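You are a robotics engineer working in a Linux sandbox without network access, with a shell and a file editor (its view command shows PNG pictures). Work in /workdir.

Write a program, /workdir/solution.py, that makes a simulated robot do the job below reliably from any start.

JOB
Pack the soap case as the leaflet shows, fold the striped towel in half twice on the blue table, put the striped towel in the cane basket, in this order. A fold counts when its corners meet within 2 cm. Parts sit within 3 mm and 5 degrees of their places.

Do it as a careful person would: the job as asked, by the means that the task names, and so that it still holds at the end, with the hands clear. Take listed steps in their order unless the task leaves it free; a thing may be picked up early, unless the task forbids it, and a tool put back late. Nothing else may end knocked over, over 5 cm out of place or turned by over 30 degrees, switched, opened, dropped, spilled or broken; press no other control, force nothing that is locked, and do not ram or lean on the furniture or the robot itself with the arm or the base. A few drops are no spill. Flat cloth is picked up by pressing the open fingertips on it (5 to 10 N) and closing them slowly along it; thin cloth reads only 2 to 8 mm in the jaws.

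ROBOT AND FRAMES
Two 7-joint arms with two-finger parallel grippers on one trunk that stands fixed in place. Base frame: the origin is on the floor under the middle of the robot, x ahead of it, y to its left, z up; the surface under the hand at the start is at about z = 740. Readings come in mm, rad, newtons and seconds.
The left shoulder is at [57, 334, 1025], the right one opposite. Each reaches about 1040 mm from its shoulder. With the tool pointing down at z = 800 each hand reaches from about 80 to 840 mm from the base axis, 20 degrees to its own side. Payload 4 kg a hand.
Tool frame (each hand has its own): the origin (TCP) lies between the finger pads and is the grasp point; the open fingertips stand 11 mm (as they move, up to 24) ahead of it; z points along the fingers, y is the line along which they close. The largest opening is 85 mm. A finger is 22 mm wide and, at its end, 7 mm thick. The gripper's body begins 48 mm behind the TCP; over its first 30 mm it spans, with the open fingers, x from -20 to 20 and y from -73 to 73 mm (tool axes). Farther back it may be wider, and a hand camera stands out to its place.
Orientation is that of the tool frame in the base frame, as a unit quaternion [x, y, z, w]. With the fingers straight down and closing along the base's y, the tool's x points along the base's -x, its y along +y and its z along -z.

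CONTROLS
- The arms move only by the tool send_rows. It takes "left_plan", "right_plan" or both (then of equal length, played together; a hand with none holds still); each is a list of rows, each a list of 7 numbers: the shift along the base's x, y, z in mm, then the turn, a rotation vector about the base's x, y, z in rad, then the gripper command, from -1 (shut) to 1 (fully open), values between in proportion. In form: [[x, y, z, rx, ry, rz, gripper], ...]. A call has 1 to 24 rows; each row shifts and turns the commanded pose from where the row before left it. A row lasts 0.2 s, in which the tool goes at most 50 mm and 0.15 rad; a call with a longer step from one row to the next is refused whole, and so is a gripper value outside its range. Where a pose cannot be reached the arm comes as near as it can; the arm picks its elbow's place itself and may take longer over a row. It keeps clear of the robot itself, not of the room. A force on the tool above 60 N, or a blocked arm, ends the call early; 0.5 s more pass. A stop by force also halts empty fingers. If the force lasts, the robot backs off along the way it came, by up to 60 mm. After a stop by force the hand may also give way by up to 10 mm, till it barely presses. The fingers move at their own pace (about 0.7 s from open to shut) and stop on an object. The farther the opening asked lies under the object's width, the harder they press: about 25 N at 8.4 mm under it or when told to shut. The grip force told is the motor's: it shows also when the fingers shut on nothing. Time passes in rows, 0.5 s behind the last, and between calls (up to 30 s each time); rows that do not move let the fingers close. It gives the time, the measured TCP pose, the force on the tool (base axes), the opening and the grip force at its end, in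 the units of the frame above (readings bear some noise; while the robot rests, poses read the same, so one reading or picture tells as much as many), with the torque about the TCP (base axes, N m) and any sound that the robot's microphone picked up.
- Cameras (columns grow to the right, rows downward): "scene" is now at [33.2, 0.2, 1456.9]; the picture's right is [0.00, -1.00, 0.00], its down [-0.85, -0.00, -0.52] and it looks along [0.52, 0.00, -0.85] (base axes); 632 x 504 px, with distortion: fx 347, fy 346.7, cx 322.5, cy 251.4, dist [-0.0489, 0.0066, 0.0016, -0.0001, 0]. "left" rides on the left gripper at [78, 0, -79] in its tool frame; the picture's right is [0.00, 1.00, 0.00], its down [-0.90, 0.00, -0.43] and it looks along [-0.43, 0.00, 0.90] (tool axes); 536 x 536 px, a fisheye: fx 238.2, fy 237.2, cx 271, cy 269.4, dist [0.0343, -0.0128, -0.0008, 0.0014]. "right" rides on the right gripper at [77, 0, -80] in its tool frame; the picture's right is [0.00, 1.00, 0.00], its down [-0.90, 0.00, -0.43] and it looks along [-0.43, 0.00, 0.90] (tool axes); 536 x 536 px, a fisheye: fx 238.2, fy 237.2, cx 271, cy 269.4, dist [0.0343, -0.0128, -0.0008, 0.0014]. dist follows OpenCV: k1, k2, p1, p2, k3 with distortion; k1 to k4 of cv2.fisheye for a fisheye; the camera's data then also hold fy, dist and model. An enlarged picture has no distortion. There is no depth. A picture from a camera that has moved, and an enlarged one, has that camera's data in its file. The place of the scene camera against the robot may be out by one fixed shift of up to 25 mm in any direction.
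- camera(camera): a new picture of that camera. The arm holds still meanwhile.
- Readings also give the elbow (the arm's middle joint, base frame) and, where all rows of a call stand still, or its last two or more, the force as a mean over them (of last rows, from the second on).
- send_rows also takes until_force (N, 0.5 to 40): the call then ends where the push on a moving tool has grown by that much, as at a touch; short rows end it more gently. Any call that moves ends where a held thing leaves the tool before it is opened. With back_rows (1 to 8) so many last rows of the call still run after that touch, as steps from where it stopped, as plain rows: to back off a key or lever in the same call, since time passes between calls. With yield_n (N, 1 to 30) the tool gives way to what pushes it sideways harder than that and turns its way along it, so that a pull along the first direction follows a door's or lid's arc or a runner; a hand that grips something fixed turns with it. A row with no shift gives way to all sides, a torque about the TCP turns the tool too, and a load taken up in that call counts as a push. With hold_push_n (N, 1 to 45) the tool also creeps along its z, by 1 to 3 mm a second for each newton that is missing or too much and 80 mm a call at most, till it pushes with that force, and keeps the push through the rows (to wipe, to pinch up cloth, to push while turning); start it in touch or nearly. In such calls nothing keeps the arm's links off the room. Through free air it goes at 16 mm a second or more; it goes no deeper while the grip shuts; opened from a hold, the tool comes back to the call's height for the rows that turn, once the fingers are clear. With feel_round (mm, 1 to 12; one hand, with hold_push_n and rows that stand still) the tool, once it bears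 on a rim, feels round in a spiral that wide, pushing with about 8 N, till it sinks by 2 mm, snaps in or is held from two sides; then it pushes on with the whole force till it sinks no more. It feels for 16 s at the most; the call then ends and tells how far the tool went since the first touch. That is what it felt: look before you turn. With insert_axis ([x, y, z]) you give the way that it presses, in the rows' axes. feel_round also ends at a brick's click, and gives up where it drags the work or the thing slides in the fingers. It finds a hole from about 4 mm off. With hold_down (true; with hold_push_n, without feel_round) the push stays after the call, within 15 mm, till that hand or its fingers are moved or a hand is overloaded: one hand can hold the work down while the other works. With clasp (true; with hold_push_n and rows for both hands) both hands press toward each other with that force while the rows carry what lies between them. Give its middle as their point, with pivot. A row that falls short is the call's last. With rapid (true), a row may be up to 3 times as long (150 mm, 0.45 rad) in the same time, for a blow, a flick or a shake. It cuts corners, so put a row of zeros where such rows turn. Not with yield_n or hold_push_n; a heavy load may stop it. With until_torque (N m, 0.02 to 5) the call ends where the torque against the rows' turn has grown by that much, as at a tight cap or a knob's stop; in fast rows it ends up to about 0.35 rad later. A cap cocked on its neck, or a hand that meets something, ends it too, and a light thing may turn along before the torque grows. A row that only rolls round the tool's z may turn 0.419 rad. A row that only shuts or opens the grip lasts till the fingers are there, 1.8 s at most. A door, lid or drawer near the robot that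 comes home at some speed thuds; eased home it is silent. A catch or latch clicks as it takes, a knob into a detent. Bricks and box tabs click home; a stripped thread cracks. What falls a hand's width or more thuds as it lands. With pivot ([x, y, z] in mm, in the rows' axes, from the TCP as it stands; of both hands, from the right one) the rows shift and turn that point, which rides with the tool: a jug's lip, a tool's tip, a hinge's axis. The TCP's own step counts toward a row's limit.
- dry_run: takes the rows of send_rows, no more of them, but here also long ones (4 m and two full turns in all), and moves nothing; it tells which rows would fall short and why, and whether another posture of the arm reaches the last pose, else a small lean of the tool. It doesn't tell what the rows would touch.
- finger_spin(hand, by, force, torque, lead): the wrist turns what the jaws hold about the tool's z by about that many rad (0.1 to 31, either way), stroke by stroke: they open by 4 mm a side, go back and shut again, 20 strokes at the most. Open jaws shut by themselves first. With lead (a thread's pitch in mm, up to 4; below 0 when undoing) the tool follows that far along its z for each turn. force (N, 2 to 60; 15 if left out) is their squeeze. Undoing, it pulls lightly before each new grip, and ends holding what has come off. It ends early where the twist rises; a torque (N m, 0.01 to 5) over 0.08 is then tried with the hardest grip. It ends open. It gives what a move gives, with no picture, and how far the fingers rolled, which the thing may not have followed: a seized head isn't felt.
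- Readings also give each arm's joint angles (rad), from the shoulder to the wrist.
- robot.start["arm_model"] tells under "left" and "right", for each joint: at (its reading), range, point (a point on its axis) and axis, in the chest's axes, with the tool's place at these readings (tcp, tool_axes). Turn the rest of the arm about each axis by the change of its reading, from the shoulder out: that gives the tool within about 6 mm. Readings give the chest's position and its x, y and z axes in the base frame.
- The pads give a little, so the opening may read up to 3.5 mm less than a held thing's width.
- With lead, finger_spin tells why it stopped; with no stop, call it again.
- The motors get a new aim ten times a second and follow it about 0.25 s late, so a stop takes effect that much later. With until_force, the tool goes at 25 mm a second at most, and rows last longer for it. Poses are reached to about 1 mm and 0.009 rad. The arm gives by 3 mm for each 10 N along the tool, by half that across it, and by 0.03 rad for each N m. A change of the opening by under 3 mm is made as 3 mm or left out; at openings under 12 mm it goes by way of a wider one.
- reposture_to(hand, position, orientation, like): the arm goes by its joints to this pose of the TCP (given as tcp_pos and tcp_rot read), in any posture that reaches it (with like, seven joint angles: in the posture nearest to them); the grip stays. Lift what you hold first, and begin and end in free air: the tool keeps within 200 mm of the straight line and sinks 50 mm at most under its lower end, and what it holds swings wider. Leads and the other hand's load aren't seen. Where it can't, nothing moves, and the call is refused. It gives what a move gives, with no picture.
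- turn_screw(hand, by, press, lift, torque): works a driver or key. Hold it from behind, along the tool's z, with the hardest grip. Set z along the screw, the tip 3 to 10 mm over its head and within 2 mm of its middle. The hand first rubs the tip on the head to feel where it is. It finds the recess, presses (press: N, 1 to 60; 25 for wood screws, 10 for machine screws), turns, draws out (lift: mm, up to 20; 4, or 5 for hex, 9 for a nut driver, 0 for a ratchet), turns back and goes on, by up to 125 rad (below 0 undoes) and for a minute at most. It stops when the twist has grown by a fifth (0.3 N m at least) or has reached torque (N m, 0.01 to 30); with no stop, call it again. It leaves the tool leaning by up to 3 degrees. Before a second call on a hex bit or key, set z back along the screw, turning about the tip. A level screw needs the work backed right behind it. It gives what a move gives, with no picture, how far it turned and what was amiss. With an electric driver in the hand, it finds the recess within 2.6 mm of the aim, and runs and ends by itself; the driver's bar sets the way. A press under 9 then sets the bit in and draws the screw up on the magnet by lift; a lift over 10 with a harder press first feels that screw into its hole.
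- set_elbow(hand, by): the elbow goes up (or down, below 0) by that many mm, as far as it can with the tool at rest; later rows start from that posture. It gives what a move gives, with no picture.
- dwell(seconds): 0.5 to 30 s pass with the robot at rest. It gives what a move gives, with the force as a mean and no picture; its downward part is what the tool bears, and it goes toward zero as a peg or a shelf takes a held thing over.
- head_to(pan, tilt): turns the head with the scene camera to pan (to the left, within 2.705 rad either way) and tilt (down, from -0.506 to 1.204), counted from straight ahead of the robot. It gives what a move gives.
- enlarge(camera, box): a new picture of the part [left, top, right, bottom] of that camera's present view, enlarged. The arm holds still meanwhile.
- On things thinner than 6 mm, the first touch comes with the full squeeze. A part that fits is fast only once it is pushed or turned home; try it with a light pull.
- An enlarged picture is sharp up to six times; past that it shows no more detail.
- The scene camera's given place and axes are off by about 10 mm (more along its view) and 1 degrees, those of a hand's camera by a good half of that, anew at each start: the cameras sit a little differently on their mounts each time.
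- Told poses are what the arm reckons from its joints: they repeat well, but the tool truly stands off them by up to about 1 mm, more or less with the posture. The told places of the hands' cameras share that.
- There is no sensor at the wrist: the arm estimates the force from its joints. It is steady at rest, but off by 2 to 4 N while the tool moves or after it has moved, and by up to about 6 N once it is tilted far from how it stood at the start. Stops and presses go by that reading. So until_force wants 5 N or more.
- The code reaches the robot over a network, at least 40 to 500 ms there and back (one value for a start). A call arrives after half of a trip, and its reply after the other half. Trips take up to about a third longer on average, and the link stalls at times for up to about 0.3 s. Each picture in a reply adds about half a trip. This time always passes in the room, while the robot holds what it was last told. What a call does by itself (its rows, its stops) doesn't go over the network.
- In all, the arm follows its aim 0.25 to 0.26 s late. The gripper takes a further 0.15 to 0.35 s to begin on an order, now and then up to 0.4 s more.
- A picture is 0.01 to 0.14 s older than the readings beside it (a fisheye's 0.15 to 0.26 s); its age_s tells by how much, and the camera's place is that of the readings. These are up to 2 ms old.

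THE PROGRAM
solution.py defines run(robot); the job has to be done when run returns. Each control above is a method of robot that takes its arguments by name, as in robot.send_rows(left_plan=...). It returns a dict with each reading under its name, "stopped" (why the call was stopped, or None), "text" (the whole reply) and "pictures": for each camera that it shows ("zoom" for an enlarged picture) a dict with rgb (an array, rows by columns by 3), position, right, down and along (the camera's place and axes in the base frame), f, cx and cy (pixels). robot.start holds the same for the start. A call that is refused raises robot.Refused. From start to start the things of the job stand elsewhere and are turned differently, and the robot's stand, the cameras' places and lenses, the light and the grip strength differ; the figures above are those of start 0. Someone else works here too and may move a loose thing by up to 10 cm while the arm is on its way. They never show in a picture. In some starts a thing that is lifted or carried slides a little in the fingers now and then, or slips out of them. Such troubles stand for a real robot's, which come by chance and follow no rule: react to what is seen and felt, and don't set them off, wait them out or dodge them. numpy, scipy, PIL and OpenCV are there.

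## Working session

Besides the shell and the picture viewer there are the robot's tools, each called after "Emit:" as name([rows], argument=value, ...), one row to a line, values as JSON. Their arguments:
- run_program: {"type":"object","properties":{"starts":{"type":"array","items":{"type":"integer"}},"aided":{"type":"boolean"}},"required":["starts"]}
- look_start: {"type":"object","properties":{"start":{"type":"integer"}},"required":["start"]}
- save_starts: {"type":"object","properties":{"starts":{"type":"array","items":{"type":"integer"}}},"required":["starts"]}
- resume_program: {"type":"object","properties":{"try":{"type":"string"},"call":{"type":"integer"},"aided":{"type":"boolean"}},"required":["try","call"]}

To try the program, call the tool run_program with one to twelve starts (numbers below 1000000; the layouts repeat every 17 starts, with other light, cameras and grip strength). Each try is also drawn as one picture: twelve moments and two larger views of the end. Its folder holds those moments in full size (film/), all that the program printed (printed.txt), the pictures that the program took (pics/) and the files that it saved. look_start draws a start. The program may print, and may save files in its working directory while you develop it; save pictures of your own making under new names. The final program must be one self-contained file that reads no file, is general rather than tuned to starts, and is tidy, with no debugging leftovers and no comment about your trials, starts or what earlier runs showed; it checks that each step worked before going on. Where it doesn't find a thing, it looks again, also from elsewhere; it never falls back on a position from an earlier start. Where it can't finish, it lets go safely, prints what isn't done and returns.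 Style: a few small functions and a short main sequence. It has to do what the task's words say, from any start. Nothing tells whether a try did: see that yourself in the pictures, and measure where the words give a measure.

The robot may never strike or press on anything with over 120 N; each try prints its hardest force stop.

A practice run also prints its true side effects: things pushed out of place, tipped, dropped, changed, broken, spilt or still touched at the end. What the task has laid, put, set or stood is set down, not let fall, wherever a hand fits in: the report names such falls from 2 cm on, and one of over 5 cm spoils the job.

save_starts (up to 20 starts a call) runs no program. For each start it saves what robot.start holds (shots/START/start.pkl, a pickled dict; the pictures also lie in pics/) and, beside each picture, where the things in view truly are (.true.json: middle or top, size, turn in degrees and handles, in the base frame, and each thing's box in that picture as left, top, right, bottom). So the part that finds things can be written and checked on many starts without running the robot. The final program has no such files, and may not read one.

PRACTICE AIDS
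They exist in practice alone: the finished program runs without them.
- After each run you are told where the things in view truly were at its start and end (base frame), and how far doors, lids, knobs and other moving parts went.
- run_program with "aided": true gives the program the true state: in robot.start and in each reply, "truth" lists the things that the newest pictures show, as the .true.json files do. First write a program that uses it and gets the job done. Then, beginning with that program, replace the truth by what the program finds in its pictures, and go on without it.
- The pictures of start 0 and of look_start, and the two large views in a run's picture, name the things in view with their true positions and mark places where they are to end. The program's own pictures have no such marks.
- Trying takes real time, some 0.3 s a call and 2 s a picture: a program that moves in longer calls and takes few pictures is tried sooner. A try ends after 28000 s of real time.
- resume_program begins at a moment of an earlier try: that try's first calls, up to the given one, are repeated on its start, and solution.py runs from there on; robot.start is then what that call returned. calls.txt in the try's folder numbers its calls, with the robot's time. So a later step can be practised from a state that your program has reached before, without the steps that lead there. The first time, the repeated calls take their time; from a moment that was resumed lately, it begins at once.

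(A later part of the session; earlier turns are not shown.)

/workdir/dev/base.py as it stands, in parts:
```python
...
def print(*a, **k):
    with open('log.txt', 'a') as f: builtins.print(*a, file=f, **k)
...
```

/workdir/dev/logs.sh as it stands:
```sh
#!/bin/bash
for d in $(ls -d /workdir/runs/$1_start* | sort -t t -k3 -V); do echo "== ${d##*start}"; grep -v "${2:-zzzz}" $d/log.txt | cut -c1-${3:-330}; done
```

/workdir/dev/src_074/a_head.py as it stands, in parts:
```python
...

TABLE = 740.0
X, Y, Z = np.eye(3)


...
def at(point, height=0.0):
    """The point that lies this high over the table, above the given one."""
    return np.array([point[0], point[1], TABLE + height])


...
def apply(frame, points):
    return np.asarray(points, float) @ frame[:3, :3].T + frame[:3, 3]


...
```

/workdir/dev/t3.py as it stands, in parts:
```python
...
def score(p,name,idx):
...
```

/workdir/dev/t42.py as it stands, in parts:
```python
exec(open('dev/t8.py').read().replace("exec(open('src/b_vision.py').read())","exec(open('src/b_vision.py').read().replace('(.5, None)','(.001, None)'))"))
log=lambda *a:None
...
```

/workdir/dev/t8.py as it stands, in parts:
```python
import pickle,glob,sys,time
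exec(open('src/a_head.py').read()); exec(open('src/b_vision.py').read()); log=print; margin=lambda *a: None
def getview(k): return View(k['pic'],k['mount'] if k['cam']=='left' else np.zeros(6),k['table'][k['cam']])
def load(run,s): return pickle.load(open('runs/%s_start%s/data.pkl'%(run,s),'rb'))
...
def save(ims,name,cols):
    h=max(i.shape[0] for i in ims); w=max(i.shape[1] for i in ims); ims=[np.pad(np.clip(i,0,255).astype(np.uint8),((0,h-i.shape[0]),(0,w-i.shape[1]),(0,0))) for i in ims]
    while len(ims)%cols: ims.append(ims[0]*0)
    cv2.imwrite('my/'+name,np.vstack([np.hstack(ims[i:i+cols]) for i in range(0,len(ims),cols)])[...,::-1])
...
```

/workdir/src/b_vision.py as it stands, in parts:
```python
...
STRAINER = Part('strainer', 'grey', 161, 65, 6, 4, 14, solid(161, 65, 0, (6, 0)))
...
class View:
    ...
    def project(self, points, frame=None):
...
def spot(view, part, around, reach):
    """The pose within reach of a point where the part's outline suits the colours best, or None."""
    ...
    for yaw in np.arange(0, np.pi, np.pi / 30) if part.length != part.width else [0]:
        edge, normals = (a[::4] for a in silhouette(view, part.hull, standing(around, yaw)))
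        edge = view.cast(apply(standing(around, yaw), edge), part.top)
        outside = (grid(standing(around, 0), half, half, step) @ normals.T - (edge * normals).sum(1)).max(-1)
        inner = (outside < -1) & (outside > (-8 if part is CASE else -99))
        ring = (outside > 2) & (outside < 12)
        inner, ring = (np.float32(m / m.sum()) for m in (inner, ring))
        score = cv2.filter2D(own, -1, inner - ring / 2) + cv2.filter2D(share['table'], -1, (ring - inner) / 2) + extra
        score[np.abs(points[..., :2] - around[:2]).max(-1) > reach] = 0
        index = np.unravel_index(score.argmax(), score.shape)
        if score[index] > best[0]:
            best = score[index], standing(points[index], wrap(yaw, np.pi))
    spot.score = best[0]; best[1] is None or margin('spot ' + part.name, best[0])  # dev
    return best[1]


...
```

```bash
cd /workdir; cp dev/final_074.py solution.py; dev/logs.sh 084 'in hand\|case \|down\|grip' 200 | head -90
```

```text
== 5952
SETUP [475.0, 312.0, 768.0] 103 gap -7
GO 66.1
TROUBLE the strainer is not to be seen
   => strainer None False true [ -99.7 -113. ] foot 732 yaw -61 tilt 103
   T [0.17, 0.28, 0.04, 0.1] [483.26059312 303.30991999]
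158 pick strainer  true[-0.2  0.1]
    stop stopped in row 5 (left hand): the held thing left the tool; the comman
TROUBLE the strainer has slipped out
   => strainer None False true [ -86.4 -107.6] foot 740 yaw -51 tilt 0
182 pick strainer  true[-0.6  0.2]
   => strainer [-0.  -0.  -0.5] 0.16 true [0. 1.] foot 744 yaw 0 tilt 0
PACKED 203.9
== 5963
SETUP [477.0, 444.0, 768.0] 103 gap 7
SETUP2 [434.0, 348.0, 768.0] 103
GO 83.6
TROUBLE the strainer is not to be seen
   => strainer None False true [ -54.3 -114.7] foot 732 yaw -3 tilt 103
   T [0.23, 0.23, 0.1, 0.05] [443.018969   347.28589145]
173 pick strainer  true[0.1 0.2]
   => strainer [ 0. -0.  0.] 0.02 true [0. 0.] foot 744 yaw 0 tilt 0
PACKED 193.9
== 5973
SETUP [573.0, 449.0, 768.0] 103 gap -10
GO 58.6
TROUBLE the strainer is not to be seen
   => strainer None False true [-206.5   26.3] foot 732 yaw 64 tilt 103
   T [0.09, 0.34, 0.03, 0.18] [568.37135104 438.1574335 ]
150 pick strainer  true[-1.4  0.1]
   => strainer [-0.  -0.  -0.1] 0.03 true [0. 0.] foot 744 yaw 0 tilt 0
PACKED 171.5
== 5974
SETUP [483.0, 236.0, 768.0] 104 gap 15
SETUP2 [483.0, 236.0, 768.0] 104
GO 84.2
TROUBLE the strainer is not to be seen
   => strainer None False true [ 115.9 -122.2] foot 731 yaw 65 tilt 104
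   T [0.04, 0.04, 0.05, 0.03] [477.21113649 224.42355912]
TROUBLE the strainer is not to be seen
   => strainer None False true [ 115.8 -122.3] foot 731 yaw 65 tilt 104
   T [0.04, 0.04, 0.05, 0.03] [477.20479706 224.81631189]
TROUBLE the strainer is not to be seen
   => strainer None False true [ 115.9 -122.2] foot 731 yaw 65 tilt 104
   T [0.04, 0.04, 0.05, 0.03] [476.79792597 224.23649019]
TROUBLE the strainer is not to be seen
   => strainer None False true [ 115.9 -122.2] foot 731 yaw 65 tilt 104
   T [0.04, 0.04, 0.05, 0.03] [478.69781028 224.84230371]
TROUBLE the strainer is not to be seen
   => strainer None False true [ 116.  -122.2] foot 731 yaw 65 tilt 104
   T [0.04, 0.04, 0.05, 0.03] [475.13866856 225.08687609]
TROUBLE the strainer is not to be seen
   => strainer None False true [ 115.9 -122.2] foot 731 yaw 65 tilt 104
dev_run main pack <run_path>.Trouble: the strainer is not in its place
== 5975
SETUP [476.0, 416.0, 768.0] 103 gap 10
SETUP2 [438.0, 167.0, 768.0] 103
GO 84.4
  WHY left hand would fall short: row 2, 3, 4, 5 (row 2: joint 3, 4, 6 at its end (1 is at the shoulder); short by 14.0 mm and 0.14 rad; another posture of the arm reaches the last pose)
      left [ 710.  391. 1021.] [879. 293. 843.] [-0.11  1.13 -0.29  0.05  0.25  2.02  1.21]
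  WHY left hand would fall short: row 1, 2, 3, 4, 5, 6 (row 1: joint 4 at its end (1 is at the shoulder); short by 11.0 mm and 0.105 rad; another posture of the arm reaches the last pose)
      left [ 717.  386. 1009.] [879. 293. 843.] [-0.11  1.16 -0.54  0.02  0.49  2.01  1.06]
TROUBLE the left hand did not get to its place
   => strainer None False true [-24.5 -98.9] foot 732 yaw -10 tilt 103
   T [0.22, 0.02, 0.37, 0.03] [448.26201404 164.87825409]
184 pick strainer  true[-0.3 -0.3]
   => strainer [ 0.  -0.   0.1] 0.04 true [0. 0.] foot 744 yaw 0 tilt 0
PACKED 204.6
== 5977
SETUP [478.0, 445.0, 768.0] 103 gap -11
SETUP2 [489.0, 183.0, 768.0] 103
GO 78.6
TROUBLE the strainer is not to be seen
   => strainer None False true [ 52.6 -68. ] foot 732 yaw 8 tilt 103
   T [0.36, 0.03, 0.44, 0.35] [478.35068017 180.95043991]
174 pick strainer  true[-0.3  0. ]
   => strainer [ 0.  -0.  -0.6] 0.21 true [0. 1.] foot 744 yaw 0 tilt 0
PACKED 194.7
```

```bash
cd /workdir && cat > dev/t47.py <<'E'
exec(open('dev/t8.py').read())
log=lambda *a:None
D=load('084',5975)
for i,k in enumerate(D): print(i,k['tag'],round(k['time']),np.round(k['pic']['position']))
ims=[]
for k in D:
    if 84<k['time']<130 and k['cam']=='left':
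        v=getview(k); f=spot(v,STRAINER,at(v.frame[:3,3]),300); print(k['tag'],round(k['time']),None if f is None else f[:2,3],spot.score)
        im=np.ascontiguousarray(v.rgb)
        if f is not None:
            cv2.polylines(im,[np.int32(v.project(apply(f,STRAINER.hull)))],True,(0,255,0),1); ims.append(im)
D=load('084',5974)
ims+= [getview(k).rgb for k in D if k['tag'].startswith('lay_strainer')][:1]
save(ims[-3:],'a1.png',3)
E
python3 dev/t47.py | tail -42
```

```text
0 survey/locate/calibrate 16 [ 580.  301. 1130.]
1 locate/calibrate/main 23 [480. 126. 941.]
2 locate/calibrate/main 29 [435. 158. 916.]
3 locate/calibrate/main 33 [423. 222. 961.]
4 survey/main/dev_run 37 [ 580.  300. 1130.]
5 locate/stand_on_edge/main 44 [436. 167. 950.]
6 stand_on_edge/main/dev_run 66 [ 479.  411. 1130.]
7 locate/move_part/pack 86 [512. 156. 924.]
8 survey/locate/move_part 90 [ 580.  301. 1131.]
9 survey/locate/move_part 97 [ 560.  451. 1130.]
10 survey/locate/move_part 104 [ 501.  150. 1131.]
11 survey/locate/move_part 111 [ 680.  332. 1130.]
12 locate/find_case/pack 128 [672. 202. 952.]
13 find_case/pack/main 128 [672. 202. 952.]
14 inspect/pack/main 130 [673. 216. 930.]
15 lay_strainer_flat/pack/main 132 [ 579.  301. 1130.]
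16 lay_strainer_flat/pack/main 139 [ 560.  451. 1130.]
17 lay_strainer_flat/pack/main 146 [ 500.  152. 1132.]
18 lay_strainer_flat/pack/main 152 [ 680.  331. 1130.]
19 survey/locate/move_part 176 [ 580.  302. 1130.]
20 locate/move_part/pack 184 [534. 167. 924.]
21 locate/find_case/aim 192 [523. 155. 951.]
22 find_case/aim/set_in_case 192 [523. 155. 950.]
23 inspect/pack/main 205 [537. 154. 931.]
locate/move_part/pack 86 None 0.95
survey/locate/move_part 90 None 0.95
survey/locate/move_part 97 None 0.95
survey/locate/move_part 104 None 0.95
survey/locate/move_part 111 [888.4432263  292.98326454] 0.95584434
locate/find_case/pack 128 None 0.95
inspect/pack/main 130 None 0.95
```

View /workdir/my/a1.png

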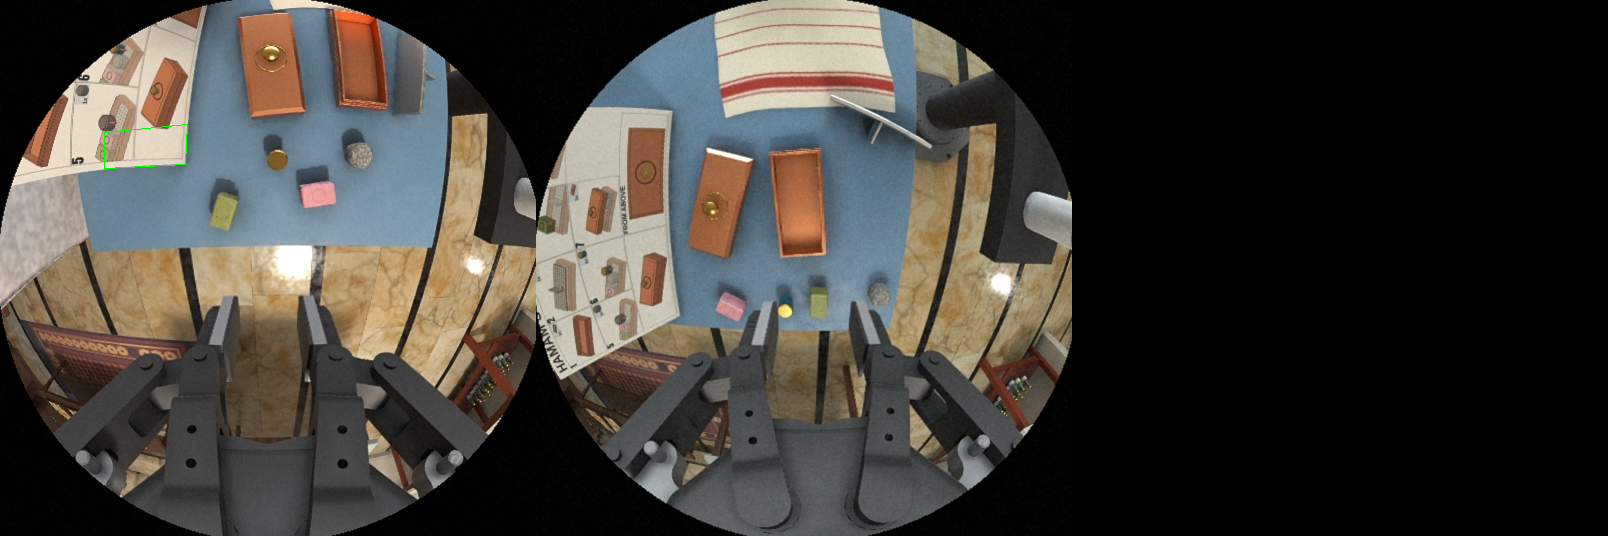

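```bash
cd /workdir && python3 - <<'E'
p='src/b_vision.py'; s=open(p).read()
s=s.replace("        score[np.abs(points[..., :2] - around[:2]).max(-1) > reach] = 0\n","        score[(np.abs(points[..., :2] - around[:2]).max(-1) > reach) | (points[..., 0] > FARTHEST)] = 0\n")
open(p,'w').write(s)
p='src/a_head.py'; s=open(p).read()
s=s.replace("TABLE = 740.0\n","TABLE = 740.0\nFARTHEST = 850  # the hands reach no farther ahead\n")
open(p,'w').write(s)
E
cat src/e_cloth.py src/f_towel.py | grep -v '# dev$'; dev/final.sh; cp solution.py dev/final_085.py; cp -r src dev/src_085; grep -n "log(\|margin(\|dev" solution.py; python3 -m pyflakes solution.py 2>&1 | head
```

```text
# ---------------------------------------------------------------- handling cloth

def press(rig, plans):
    """Play rows while the hands press down. Cloth that springs out of the jaws ends a call; go on from there."""
    while next(iter(plans.values())):
        stop = rig.play(plans, hold_push_n=7)
        if not stop:
            return
        if 'left the tool' not in stop:
            raise Trouble('the fingers met something on the towel')
        done = int(re.search(r'row (\d+)', stop).group(1))
        plans = {hand: rows[done:] for hand, rows in plans.items()}


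def work_jaws(rig, hands, openings):
    """Take the jaws through these openings while they press down."""
    plans = {hand: [] for hand in hands}
    for opening, hand in product(openings, hands):
        rig.asked[hand] = opening
        plans[hand].append(rig.row(hand))
    press(rig, plans)


def check_unmoved(rig, hand, cloth, search=12):
    if not unmoved(rig.look(hand), cloth, search):
        raise Trouble('the towel has moved')


def gather(rig, grips, opening):
    """Press the open fingers on the cloth and close them slowly."""
    rig.move({hand: [raised(grip, 10)] for hand, grip in grips.items()})
    work_jaws(rig, grips, [opening] * 8)
    work_jaws(rig, grips, [*np.linspace(opening, 15, round(opening / 6 - 1.5))[1:], 0, 0, 0, 0])
    for _ in range(3):
        if min(rig.state[hand + '_grip_force'] for hand in grips) > 14:
            break
        rig.play({hand: [rig.row(hand, Z)] + [rig.row(hand)] * 4 for hand in grips})


def pinch(rig, cloth, grips, opening):
    """Take hold of the cloth with both hands. A hand that misses tries again a little nearer to the other one."""
    rig.asked.update({hand: opening for hand in HANDS})
    rig.move({hand: [raised(grips[hand], CLEAR)] for hand in HANDS}, settle=2)
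    check_unmoved(rig, LEFT, cloth)
    empty, leftward = HANDS, flat((grips[LEFT] - grips[RIGHT])[:3, 3])
    for _ in range(3):
        gather(rig, {hand: grips[hand] for hand in empty}, opening)
        empty = [hand for hand in HANDS if not holding(rig, [hand])]
        if not empty:
            return
        rig.move({hand: [raised(grips[hand], 25)] for hand in empty})
        rig.jaws(opening, *empty)
        grips.update({hand: pose(-leftward * SIDE[hand] * 3) @ grips[hand] for hand in empty})
    raise Trouble('the fingers did not get hold of the towel')


def holding(rig, hands):
    return all(rig.opening(hand) > 1.7 for hand in hands)


def check_held(rig, hands):
    if not holding(rig, hands):
        raise Trouble('the towel has slipped out')


def set_down(rig):
    """Lower what shut jaws may still hold till it is borne, and let go of it."""
    tools = {hand: rig.tool(hand) for hand in HANDS if not rig.asked[hand]}
    if tools:
        drop = min(tool[2, 3] for tool in tools.values()) - TABLE - 30
        onto_table = X * max(0, 450 - min(tool[0, 3] for tool in tools.values())) * (drop > CLEAR)
        paths = {hand: [pose(onto_table) @ tool, pose(onto_table - Z * drop) @ tool] for hand, tool in tools.items()}
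        rig.play(rig.plan(paths, 20, 0), until_force=8)
        rig.jaws(min(85, max(map(rig.opening, tools)) + 35), *tools)
    for hand in HANDS:
        rig.rise(hand, 150)


def crease(point, yaw, height=0.0, tilt=0.0):
    """The frame of a held crease: y runs along it, x is the way it is laid; tilt makes the fingertips trail."""
    return pose(at(point, height), turn(Z * yaw) @ lean(-X, tilt))


def carry(rig, grips, start, frames, **options):
    """Take the hands, which hold the cloth at grips, along with a frame that goes from start through frames."""
    rig.move({hand: [frame @ np.linalg.inv(start) @ grip for frame in frames] for hand, grip in grips.items()},
             **{'step': 20, **options})


def hands_off(rig, grips, start, point, yaw, tilt):
    """Open the jaws round the crease that they have brought to this point, and lift them off it."""
    rig.jaws(38, *grips, rows=4)
    carry(rig, grips, start, [crease(point + turn(Z * yaw) @ X * 20, yaw, 30, tilt), crease(point, yaw, 150)], step=25)


# ---------------------------------------------------------------- the towel

TOWEL_POINTS = ((560, -50), (480, 120), (520, -200), (680, 50))
BASKET_POINTS = ((600, -430), (500, -520), (700, -300), (520, -250))
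SLANT = -.24  # of the towel after its first fold; the far forearm then passes the near wrist
COVER = 4  # how far the left fingers reach onto the lower hem for the second fold
BAND = 47  # from the towel's end to the middle of its broad stripe
OVERHANG = 40  # how far the folded towel is pushed out over the table's edge to be taken by its faces
PITCH = .65  # of the fingers that shut on it, below level
FOUR_LAYERS = 3.4  # the least opening that they read then


def park(rig, hand):
    rig.rise(hand, 150)
    rig.go(hand, pose((460, 360 * SIDE[hand], 1020), down(SIDE[hand] * 2.2)), settle=0)


def view_of(rig, hand, point, height):
    rig.rise(hand, 150)
    rig.go(hand, camera_over(point, height, SIDE[hand] * (np.pi if hand == LEFT else np.pi / 2)), settle=2)
    return rig.look(hand)


def table_edge(rig):
    """How far ahead of the robot the table begins."""
    for x in (470, 380, 600):
        view = view_of(rig, LEFT, (x, 0), 330)
        points = grid(standing((x, 0), 0), 200, 150, 2)
        shown = cv2.blur(view.share(view.sample(points))['table'], (5, 5)) > .5
        first = shown.argmax(0)
        if np.mean((first > 0) & (abs(first - np.median(first)) < 6)) > .5:
            return points[int(np.median(first)), 0, 0]
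    raise Trouble("the table's edge is not to be seen")


def find_cloth(rig, shape, expected):
    """Measure the towel and make sure that it has this shape. Gives it and the picture it came from."""
    park(rig, RIGHT)
    problem = 'is not to be seen'
    for point in (expected, *TOWEL_POINTS):
        for aside in ASIDE[:5]:
            view = view_of(rig, LEFT, at(point) + X * 25 + aside, 320 if shape is TOWEL else 260)
            frame = spot(view, shape, at(point), 220)
            if frame is None:
                break
            cloth, moved, point = fit_cloth(view, shape, frame), apart(frame, pose(at(point))), frame[:3, 3]
            if cloth and np.any(abs(cloth.size - (shape.length, shape.width)) > 22):
                problem = f'measures {cloth.size[0]:.0f} by {cloth.size[1]:.0f} mm'
            elif cloth and moved < 40:
                return cloth, view
    raise Trouble(f'the {shape.name} {problem}')


def edge_middle(view, cloth, axis, side):
    """Where the cloth ends in the middle of one of its sides."""
    way = side * cloth.frame[:3, axis]
    point = cloth.frame[:3, 3] + way * cloth.size[axis] / 2 + Z * 2
    edge = cloth_edge(view, point, way)
    return point if edge is None else edge


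def first_fold(rig, cloth, view, edge):
    """Lift the towel by the middles of its short sides, so that it hangs doubled, and lay it down near the edge."""
    yaw = heading(cloth.frame[:, 0])
    points = {hand: edge_middle(view, cloth, 1, SIDE[hand]) - cloth.frame[:3, 1] * 10 * SIDE[hand] for hand in HANDS}
    grips = {hand: fingertips(points[hand], 0, down(yaw + SIDE[hand] * np.pi / 2)) for hand in HANDS}
    pinch(rig, cloth, grips, 50)
    start, way = crease(sum(points.values()) / 2, yaw), turn(Z * SLANT) @ X
    hem = at((edge + 78, np.clip(start[1, 3] + 18, -140, 25)))
    rig.move({hand: [raised(rig.tool(hand), 30)] for hand in HANDS}, step=15, settle=0)
    carry(rig, grips, start, [raised(start, 137), crease(hem - way * 55, SLANT, 137, .25)], settle=3)
    check_held(rig, grips)
    carry(rig, grips, start, [crease(hem + way * far, SLANT, height, tilt) for far, height, tilt
                              in ((-55, 132, .25), (-30, 118, .25), (0, 100, .25), (120, 9, .12))])
    hands_off(rig, grips, start, hem + way * 120, SLANT, .12)
    return hem + way * 70


def second_grips(view, cloth):
    """Where the hands take the middle stripe: the right one on the crease, the left one on the lower layer's hem,
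    which lies bare there by a few mm."""
    across, along = cloth.frame[:3, 0], cloth.frame[:3, 1]
    hem, fold = edge_middle(view, cloth, 0, -1), edge_middle(view, cloth, 0, 1)
    stripes = stripe_near(view, hem + across * 5, along), stripe_near(view, fold - across * 8, along)
    if any(stripe is None for stripe in stripes):
        raise Trouble("the towel's middle stripe does not show")
    hems = [cloth_edge(view, stripes[0] + along * 27 * side, -across, 15) for side in (1, -1)]
    if any(point is None for point in hems):
        raise Trouble("the towel's hem does not show")
    tips = hems[0] + across * (COVER + 3), hems[1] + across * COVER
    points = {LEFT: sum(tips) / 2 - across * 11 + along * 2, RIGHT: stripes[1]}
    rotations = {LEFT: lean(across, -.02) @ down(heading(tips[0] - tips[1]) + np.pi / 2),
                 RIGHT: lean(-across, .25) @ down(heading(across) - np.pi)}
    return points, {hand: fingertips(points[hand], 0, rotations[hand]) for hand in HANDS}


def draw_over_edge(rig, grips, start, goal):
    """Lower the hanging towel in front of the table and draw it onto the top, which evens out its ends.

    Meanwhile the left fingers trail and the right ones stay a little higher, so that the layers do not fan out."""
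    paths = {LEFT: [], RIGHT: []}
    for far, height, tilt, trail in ((-75, 205, 0, .32), (-75, 130, 0, .32), (135, 100, .15, .17), (190, 11, .15, 0)):
        carried = crease(goal + X * far, 0, height, tilt) @ np.linalg.inv(start)
        tips = apply(carried @ grips[LEFT], Z * 24)
        paths[LEFT].append(pose(tips, lean(-X, trail)) @ pose(-tips) @ carried @ grips[LEFT])
        paths[RIGHT].append(raised(carried @ grips[RIGHT], 14 * (trail > 0)))
    rig.move(paths, step=20, settle=3)
    hands_off(rig, grips, start, goal + X * 190, 0, .15)


def second_fold(rig, cloth, view, edge):
    """Lift the folded towel by its middle, turning it by a quarter while its ends still drag, and lay it down doubled."""
    across, yaw = cloth.frame[:3, 0], heading(cloth.frame[:, 1])
    points, grips = second_grips(view, cloth)
    beside = {hand: at(points[hand] + Y * 130 * SIDE[hand], 140) for hand in HANDS}
    rig.move({hand: [pose(beside[hand], down(2.4 * SIDE[hand])), pose(beside[hand], grips[hand][:3, :3])] for hand in HANDS},
             settle=0)
    pinch(rig, cloth, grips, 48)
    grips[RIGHT] = pose(across * 4) @ grips[RIGHT]
    start = crease(sum(points.values()) / 2, yaw)
    origin, goal = start[:3, 3], at((edge + 48, max(cloth.frame[1, 3], .8 * (edge - 427))))
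    rig.move({hand: [raised(rig.tool(hand), 30)] for hand in HANDS}, step=15, settle=0)
    carry(rig, grips, start, [crease(origin + (goal - origin) * share, yaw * (1 - share), height) for share, height
                              in ((.15, 50), (.35, 80), (.6, 115), (.85, 155), (1, 205))], settle=4)
    check_held(rig, grips)
    draw_over_edge(rig, grips, start, goal)
    return goal + X * 105


def with_towel(rig, shape, expected, step):
    """Measure the towel and do a step with it; start again as long as the towel keeps its shape."""
    for _ in range(4):
        cloth, view = find_cloth(rig, shape, expected)
        try:
            return step(cloth, view)
        except Trouble as trouble:
            print(f'Trying again: {trouble}.')
            set_down(rig)
            expected = cloth.frame[:3, 3]
    raise Trouble(f'the {shape.name} could not be picked up')


def corners_meet(view, cloth):
    """Whether the top layer of the folded towel, going by its broad stripe, ends where the layers under it do."""
    along = cloth.frame[:3, 0]
    point = apply(cloth.frame, (-cloth.size[0] / 2, cloth.size[1] / 2 - 28, 4))
    end, band = cloth_edge(view, point, -along), stripe_near(view, point + along * 52, along, 14)
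    return band is not None and (band - (point if end is None else end)) @ along - BAND < 10


def fold_towel(rig, edge):
    """Fold the towel twice, near this edge of the table. Gives the place where it then lies and whether it is neat."""
    place = with_towel(rig, TOWEL, TOWEL_POINTS[0], lambda cloth, view: first_fold(rig, cloth, view, edge))
    place = with_towel(rig, STRIP, place, lambda cloth, view: second_fold(rig, cloth, view, edge))
    cloth, view = find_cloth(rig, PACKET, place)
    return cloth.frame[:3, 3], corners_meet(view, cloth)


# ---------------------------------------------------------------- the basket

def find_basket(rig, expected):
    """The basket's pose and the picture it came from."""
    for point in (expected, *BASKET_POINTS):
        for _ in range(3):
            view = view_of(rig, RIGHT, point, 300)
            frame = spot(view, BASKET, at(point), 220)
            if frame is None:
                break
            point = frame[:3, 3]
            if apart(frame, view.frame) < 80:
                return frame, view
    raise Trouble('the basket is not to be seen')


def slide(rig, point, goal, cloth=None):
    """Press on the towel at this point with the left fingers and push it along the table."""
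    grip, count = fingertips(point, 0, down(np.pi)), int(np.linalg.norm(goal - point) / 10) + 1
    rig.asked[LEFT] = 20
    rig.move({LEFT: [raised(grip, CLEAR)]}, settle=2)
    if cloth:
        check_unmoved(rig, LEFT, cloth, 20)
    rig.move({LEFT: [raised(grip, 14)]})
    press(rig, {LEFT: [rig.row(LEFT)] * 6 + [rig.row(LEFT, (goal - point) / count)] * count + [rig.row(LEFT)] * 2})
    rig.rise(LEFT)


def fit_overhanging(rig, middle, size):
    """Measure the folded towel by its hem and its closed end, since its open end hangs over the table's edge."""
    view = view_of(rig, LEFT, middle + X * 35, 260)
    hem = [cloth_edge(view, at(middle + X * x + Y * size[1] / 2, 5), Y, 30) for x in (-25, 60)]
    if all(point is not None for point in hem):
        frame = standing(hem[1], heading(hem[1] - hem[0]), 5)
        end = [cloth_edge(view, apply(frame, (size[0] / 2 - 60, y, 0)), frame[:3, 0], 35) for y in (-20, -45)]
        if all(point is not None for point in end):
            length = np.mean(np.subtract(end, hem[1]) @ frame[:3, 0])
            edges = [(0, 1, point) for point in end] + [(1, 1, point) for point in hem]
            return Cloth(frame @ pose((length - size[0] / 2, -size[1] / 2, -5)), size, edges)
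    raise Trouble('the towel did not slide to its place')


def grip_point(cloth):
    """The point of the folded towel's open end, beside its four corners, by which it is carried."""
    return apply(cloth.frame, (-cloth.size[0] / 2, cloth.size[1] / 2 - 32, 0))


def push_out(rig, cloth, edge):
    """Slide the folded towel till its open end stands out over the table's edge. Gives it as it then lies."""
    lead, slip = np.array([OVERHANG + 20 - cloth.size[0] / 2, 5, 0]), 0
    for _ in range(3):
        point = apply(cloth.frame, lead + X * slip)
        goal = at((edge + 20, np.clip(point[1], -70, 60)))
        slide(rig, point, goal, cloth)
        cloth = fit_overhanging(rig, goal - lead, cloth.size)
        missing = OVERHANG - (edge - grip_point(cloth)[0])
        if missing < 11:
            return cloth
        slip += min(missing, 18) - 5
    raise Trouble('the towel does not slide')


def push_back(rig, expected, edge):
    """Slide the folded towel wholly onto the table again, if it lies at the edge."""
    park(rig, RIGHT)
    frame = spot(view_of(rig, LEFT, expected, 300), PACKET, at(expected), 220)
    if frame is not None and frame[0, 3] - edge < PACKET.length / 2 + 15:
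        slide(rig, frame[:3, 3] + X * 45, frame[:3, 3] + X * 125)


def take_packet(rig, cloth, edge):
    """Bring one finger under the end that stands out, shut the jaws on its faces and lift till the towel hangs."""
    def pitched(pitch):
        return lean(X, np.pi / 2 - pitch) @ down(-np.pi / 2)

    def lower_tip(x, height, opening=85):
        return pose(at((edge + x, y), height), pitched(PITCH)) @ pose((0, opening / 2, -tips_ahead(opening)))

    y, rig.asked[RIGHT] = grip_point(cloth)[1], 85
    rig.go(RIGHT, pose(at((edge + 60, y), 140), down(-np.pi / 2)), settle=2)
    check_unmoved(rig, RIGHT, cloth, 28)
    rig.move({RIGHT: [lower_tip(*step) for step in ((-40, 60), (-60, 20), (-60, -42))]}, step=30, settle=0)
    rig.move({RIGHT: [lower_tip(*step) for step in ((-7, -44), (-8, -28), (-14, -12), (-7, 3))]}, step=12)
    rows = []
    for opening in range(75, 10, -10):
        rig.asked[RIGHT] = opening
        rows.append(rig.row(RIGHT, (lower_tip(0, 0, opening) - lower_tip(0, 0, opening + 10))[:3, 3]))
    rig.play({RIGHT: rows})
    rig.jaws(0, RIGHT, rows=4)
    if rig.opening(RIGHT) < FOUR_LAYERS:
        rig.jaws(40, RIGHT)
        rig.go(RIGHT, pose((-40, 0, 20)) @ rig.tool(RIGHT), step=15)
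        raise Trouble('the fingers did not get all four layers')
    rig.move({RIGHT: [fingertips((edge + x, y), height, pitched(pitch)) for x, height, pitch
                      in ((5, 45, PITCH), (45, 115, 1.1), (100, 175, 1.4), (115, 260, np.pi / 2))]}, step=20, settle=2)


def lay_in_basket(rig, basket):
    """Lower the hanging towel into the basket's far end, lay it toward the near one, let go and pat its corners flat."""
    def over(x, y, height, tilt=0.0):
        rotation = lean(basket[:3, 0], tilt) @ down(heading(basket[:, 0]) - np.pi / 2)
        return in_reach(RIGHT, fingertips(apply(basket, (x, y, 0)), height, rotation))

    for _ in range(3):
        rig.move({RIGHT: [over(100, 16, 260)]}, step=25, settle=3)
        seen_at = spot(rig.look(RIGHT), BASKET, basket[:3, 3], 130)
        if seen_at is None or apart(seen_at, basket) < 20:
            break
        basket = seen_at
    check_held(rig, [RIGHT])
    rig.move({RIGHT: [over(*step) for step in ((100, 16, 180), (80, 18, 145), (40, 23, 105, .15), (-20, 35, 58, .3),
                                               (-58, 38, 22, .3))]}, step=20)
    rig.jaws(45, RIGHT, rows=4)
    rig.move({RIGHT: [over(-84, 38, 30, .3), over(-94, 38, 60, .3), over(-55, 38, 110)]}, step=12)
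    rig.asked[RIGHT] = 20
    rig.move({RIGHT: [over(-55, 45, 45)]}, step=20)
    rig.feel(RIGHT, over(-55, 45, 0), force=6)
    rig.rise(RIGHT, 150)
    return basket


def towel_inside(view, basket):
    """Whether the basket holds the folded towel, with no part of it over the rim."""
    points = grid(np.eye(4), BASKET.length / 2 + 20, BASKET.width / 2 + 20, 2)
    share = view.share(view.sample(apply(raised(basket, 8), points)))
    cloth = cv2.erode(np.uint8(cv2.blur(share['cloth'] - share['cane'], (7, 7)) > .2), np.ones((9, 9)), borderValue=0)
    patches = cv2.connectedComponents(cloth)[1]
    cloth = patches == np.argmax(np.bincount(patches.ravel(), minlength=2)[1:]) + 1
    inside = np.all(abs(points[..., :2]) < (BASKET.length / 2, BASKET.width / 2), -1)
    return np.sum(cloth & inside) * 4 > .4 * PACKET.length * PACKET.width and np.sum(cloth & ~inside) < 40


def stow_towel(rig, place, edge):
    """Put the folded towel, which lies at this place, in the basket."""
    def carry_over(cloth, view):
        try:
            cloth = push_out(rig, cloth, edge)
            park(rig, LEFT)
            take_packet(rig, cloth, edge)
        except Trouble:
            set_down(rig)
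            push_back(rig, cloth.frame[:3, 3], edge)
            raise
        return lay_in_basket(rig, basket)

    basket, _ = find_basket(rig, BASKET_POINTS[0])
    basket = with_towel(rig, PACKET, place, carry_over)
    if not towel_inside(view_of(rig, RIGHT, basket[:3, 3], 300), basket):
        raise Trouble('the towel does not lie wholly in the basket')


 1427  9171 68222 solution.py
125:    r, g, b = np.moveaxis(np.log(np.maximum(rgb, 0) + 8), -1, 0)
305:        steps = gaussian_filter1d(np.log((inner.clip(0) + 8) / (outer.clip(0) + 8)), 3, axis=1, mode='wrap')
312:    patch = np.log(np.maximum(view.sample(grid(raised(frame, 34), 15, 15, .2)).sum(-1), 0) + 24)
341:        patch = np.log(np.maximum(view.sample(apply(frame, hole + offsets)).mean(-1), 0) + 8)
python3.13: No module named pyflakes
```

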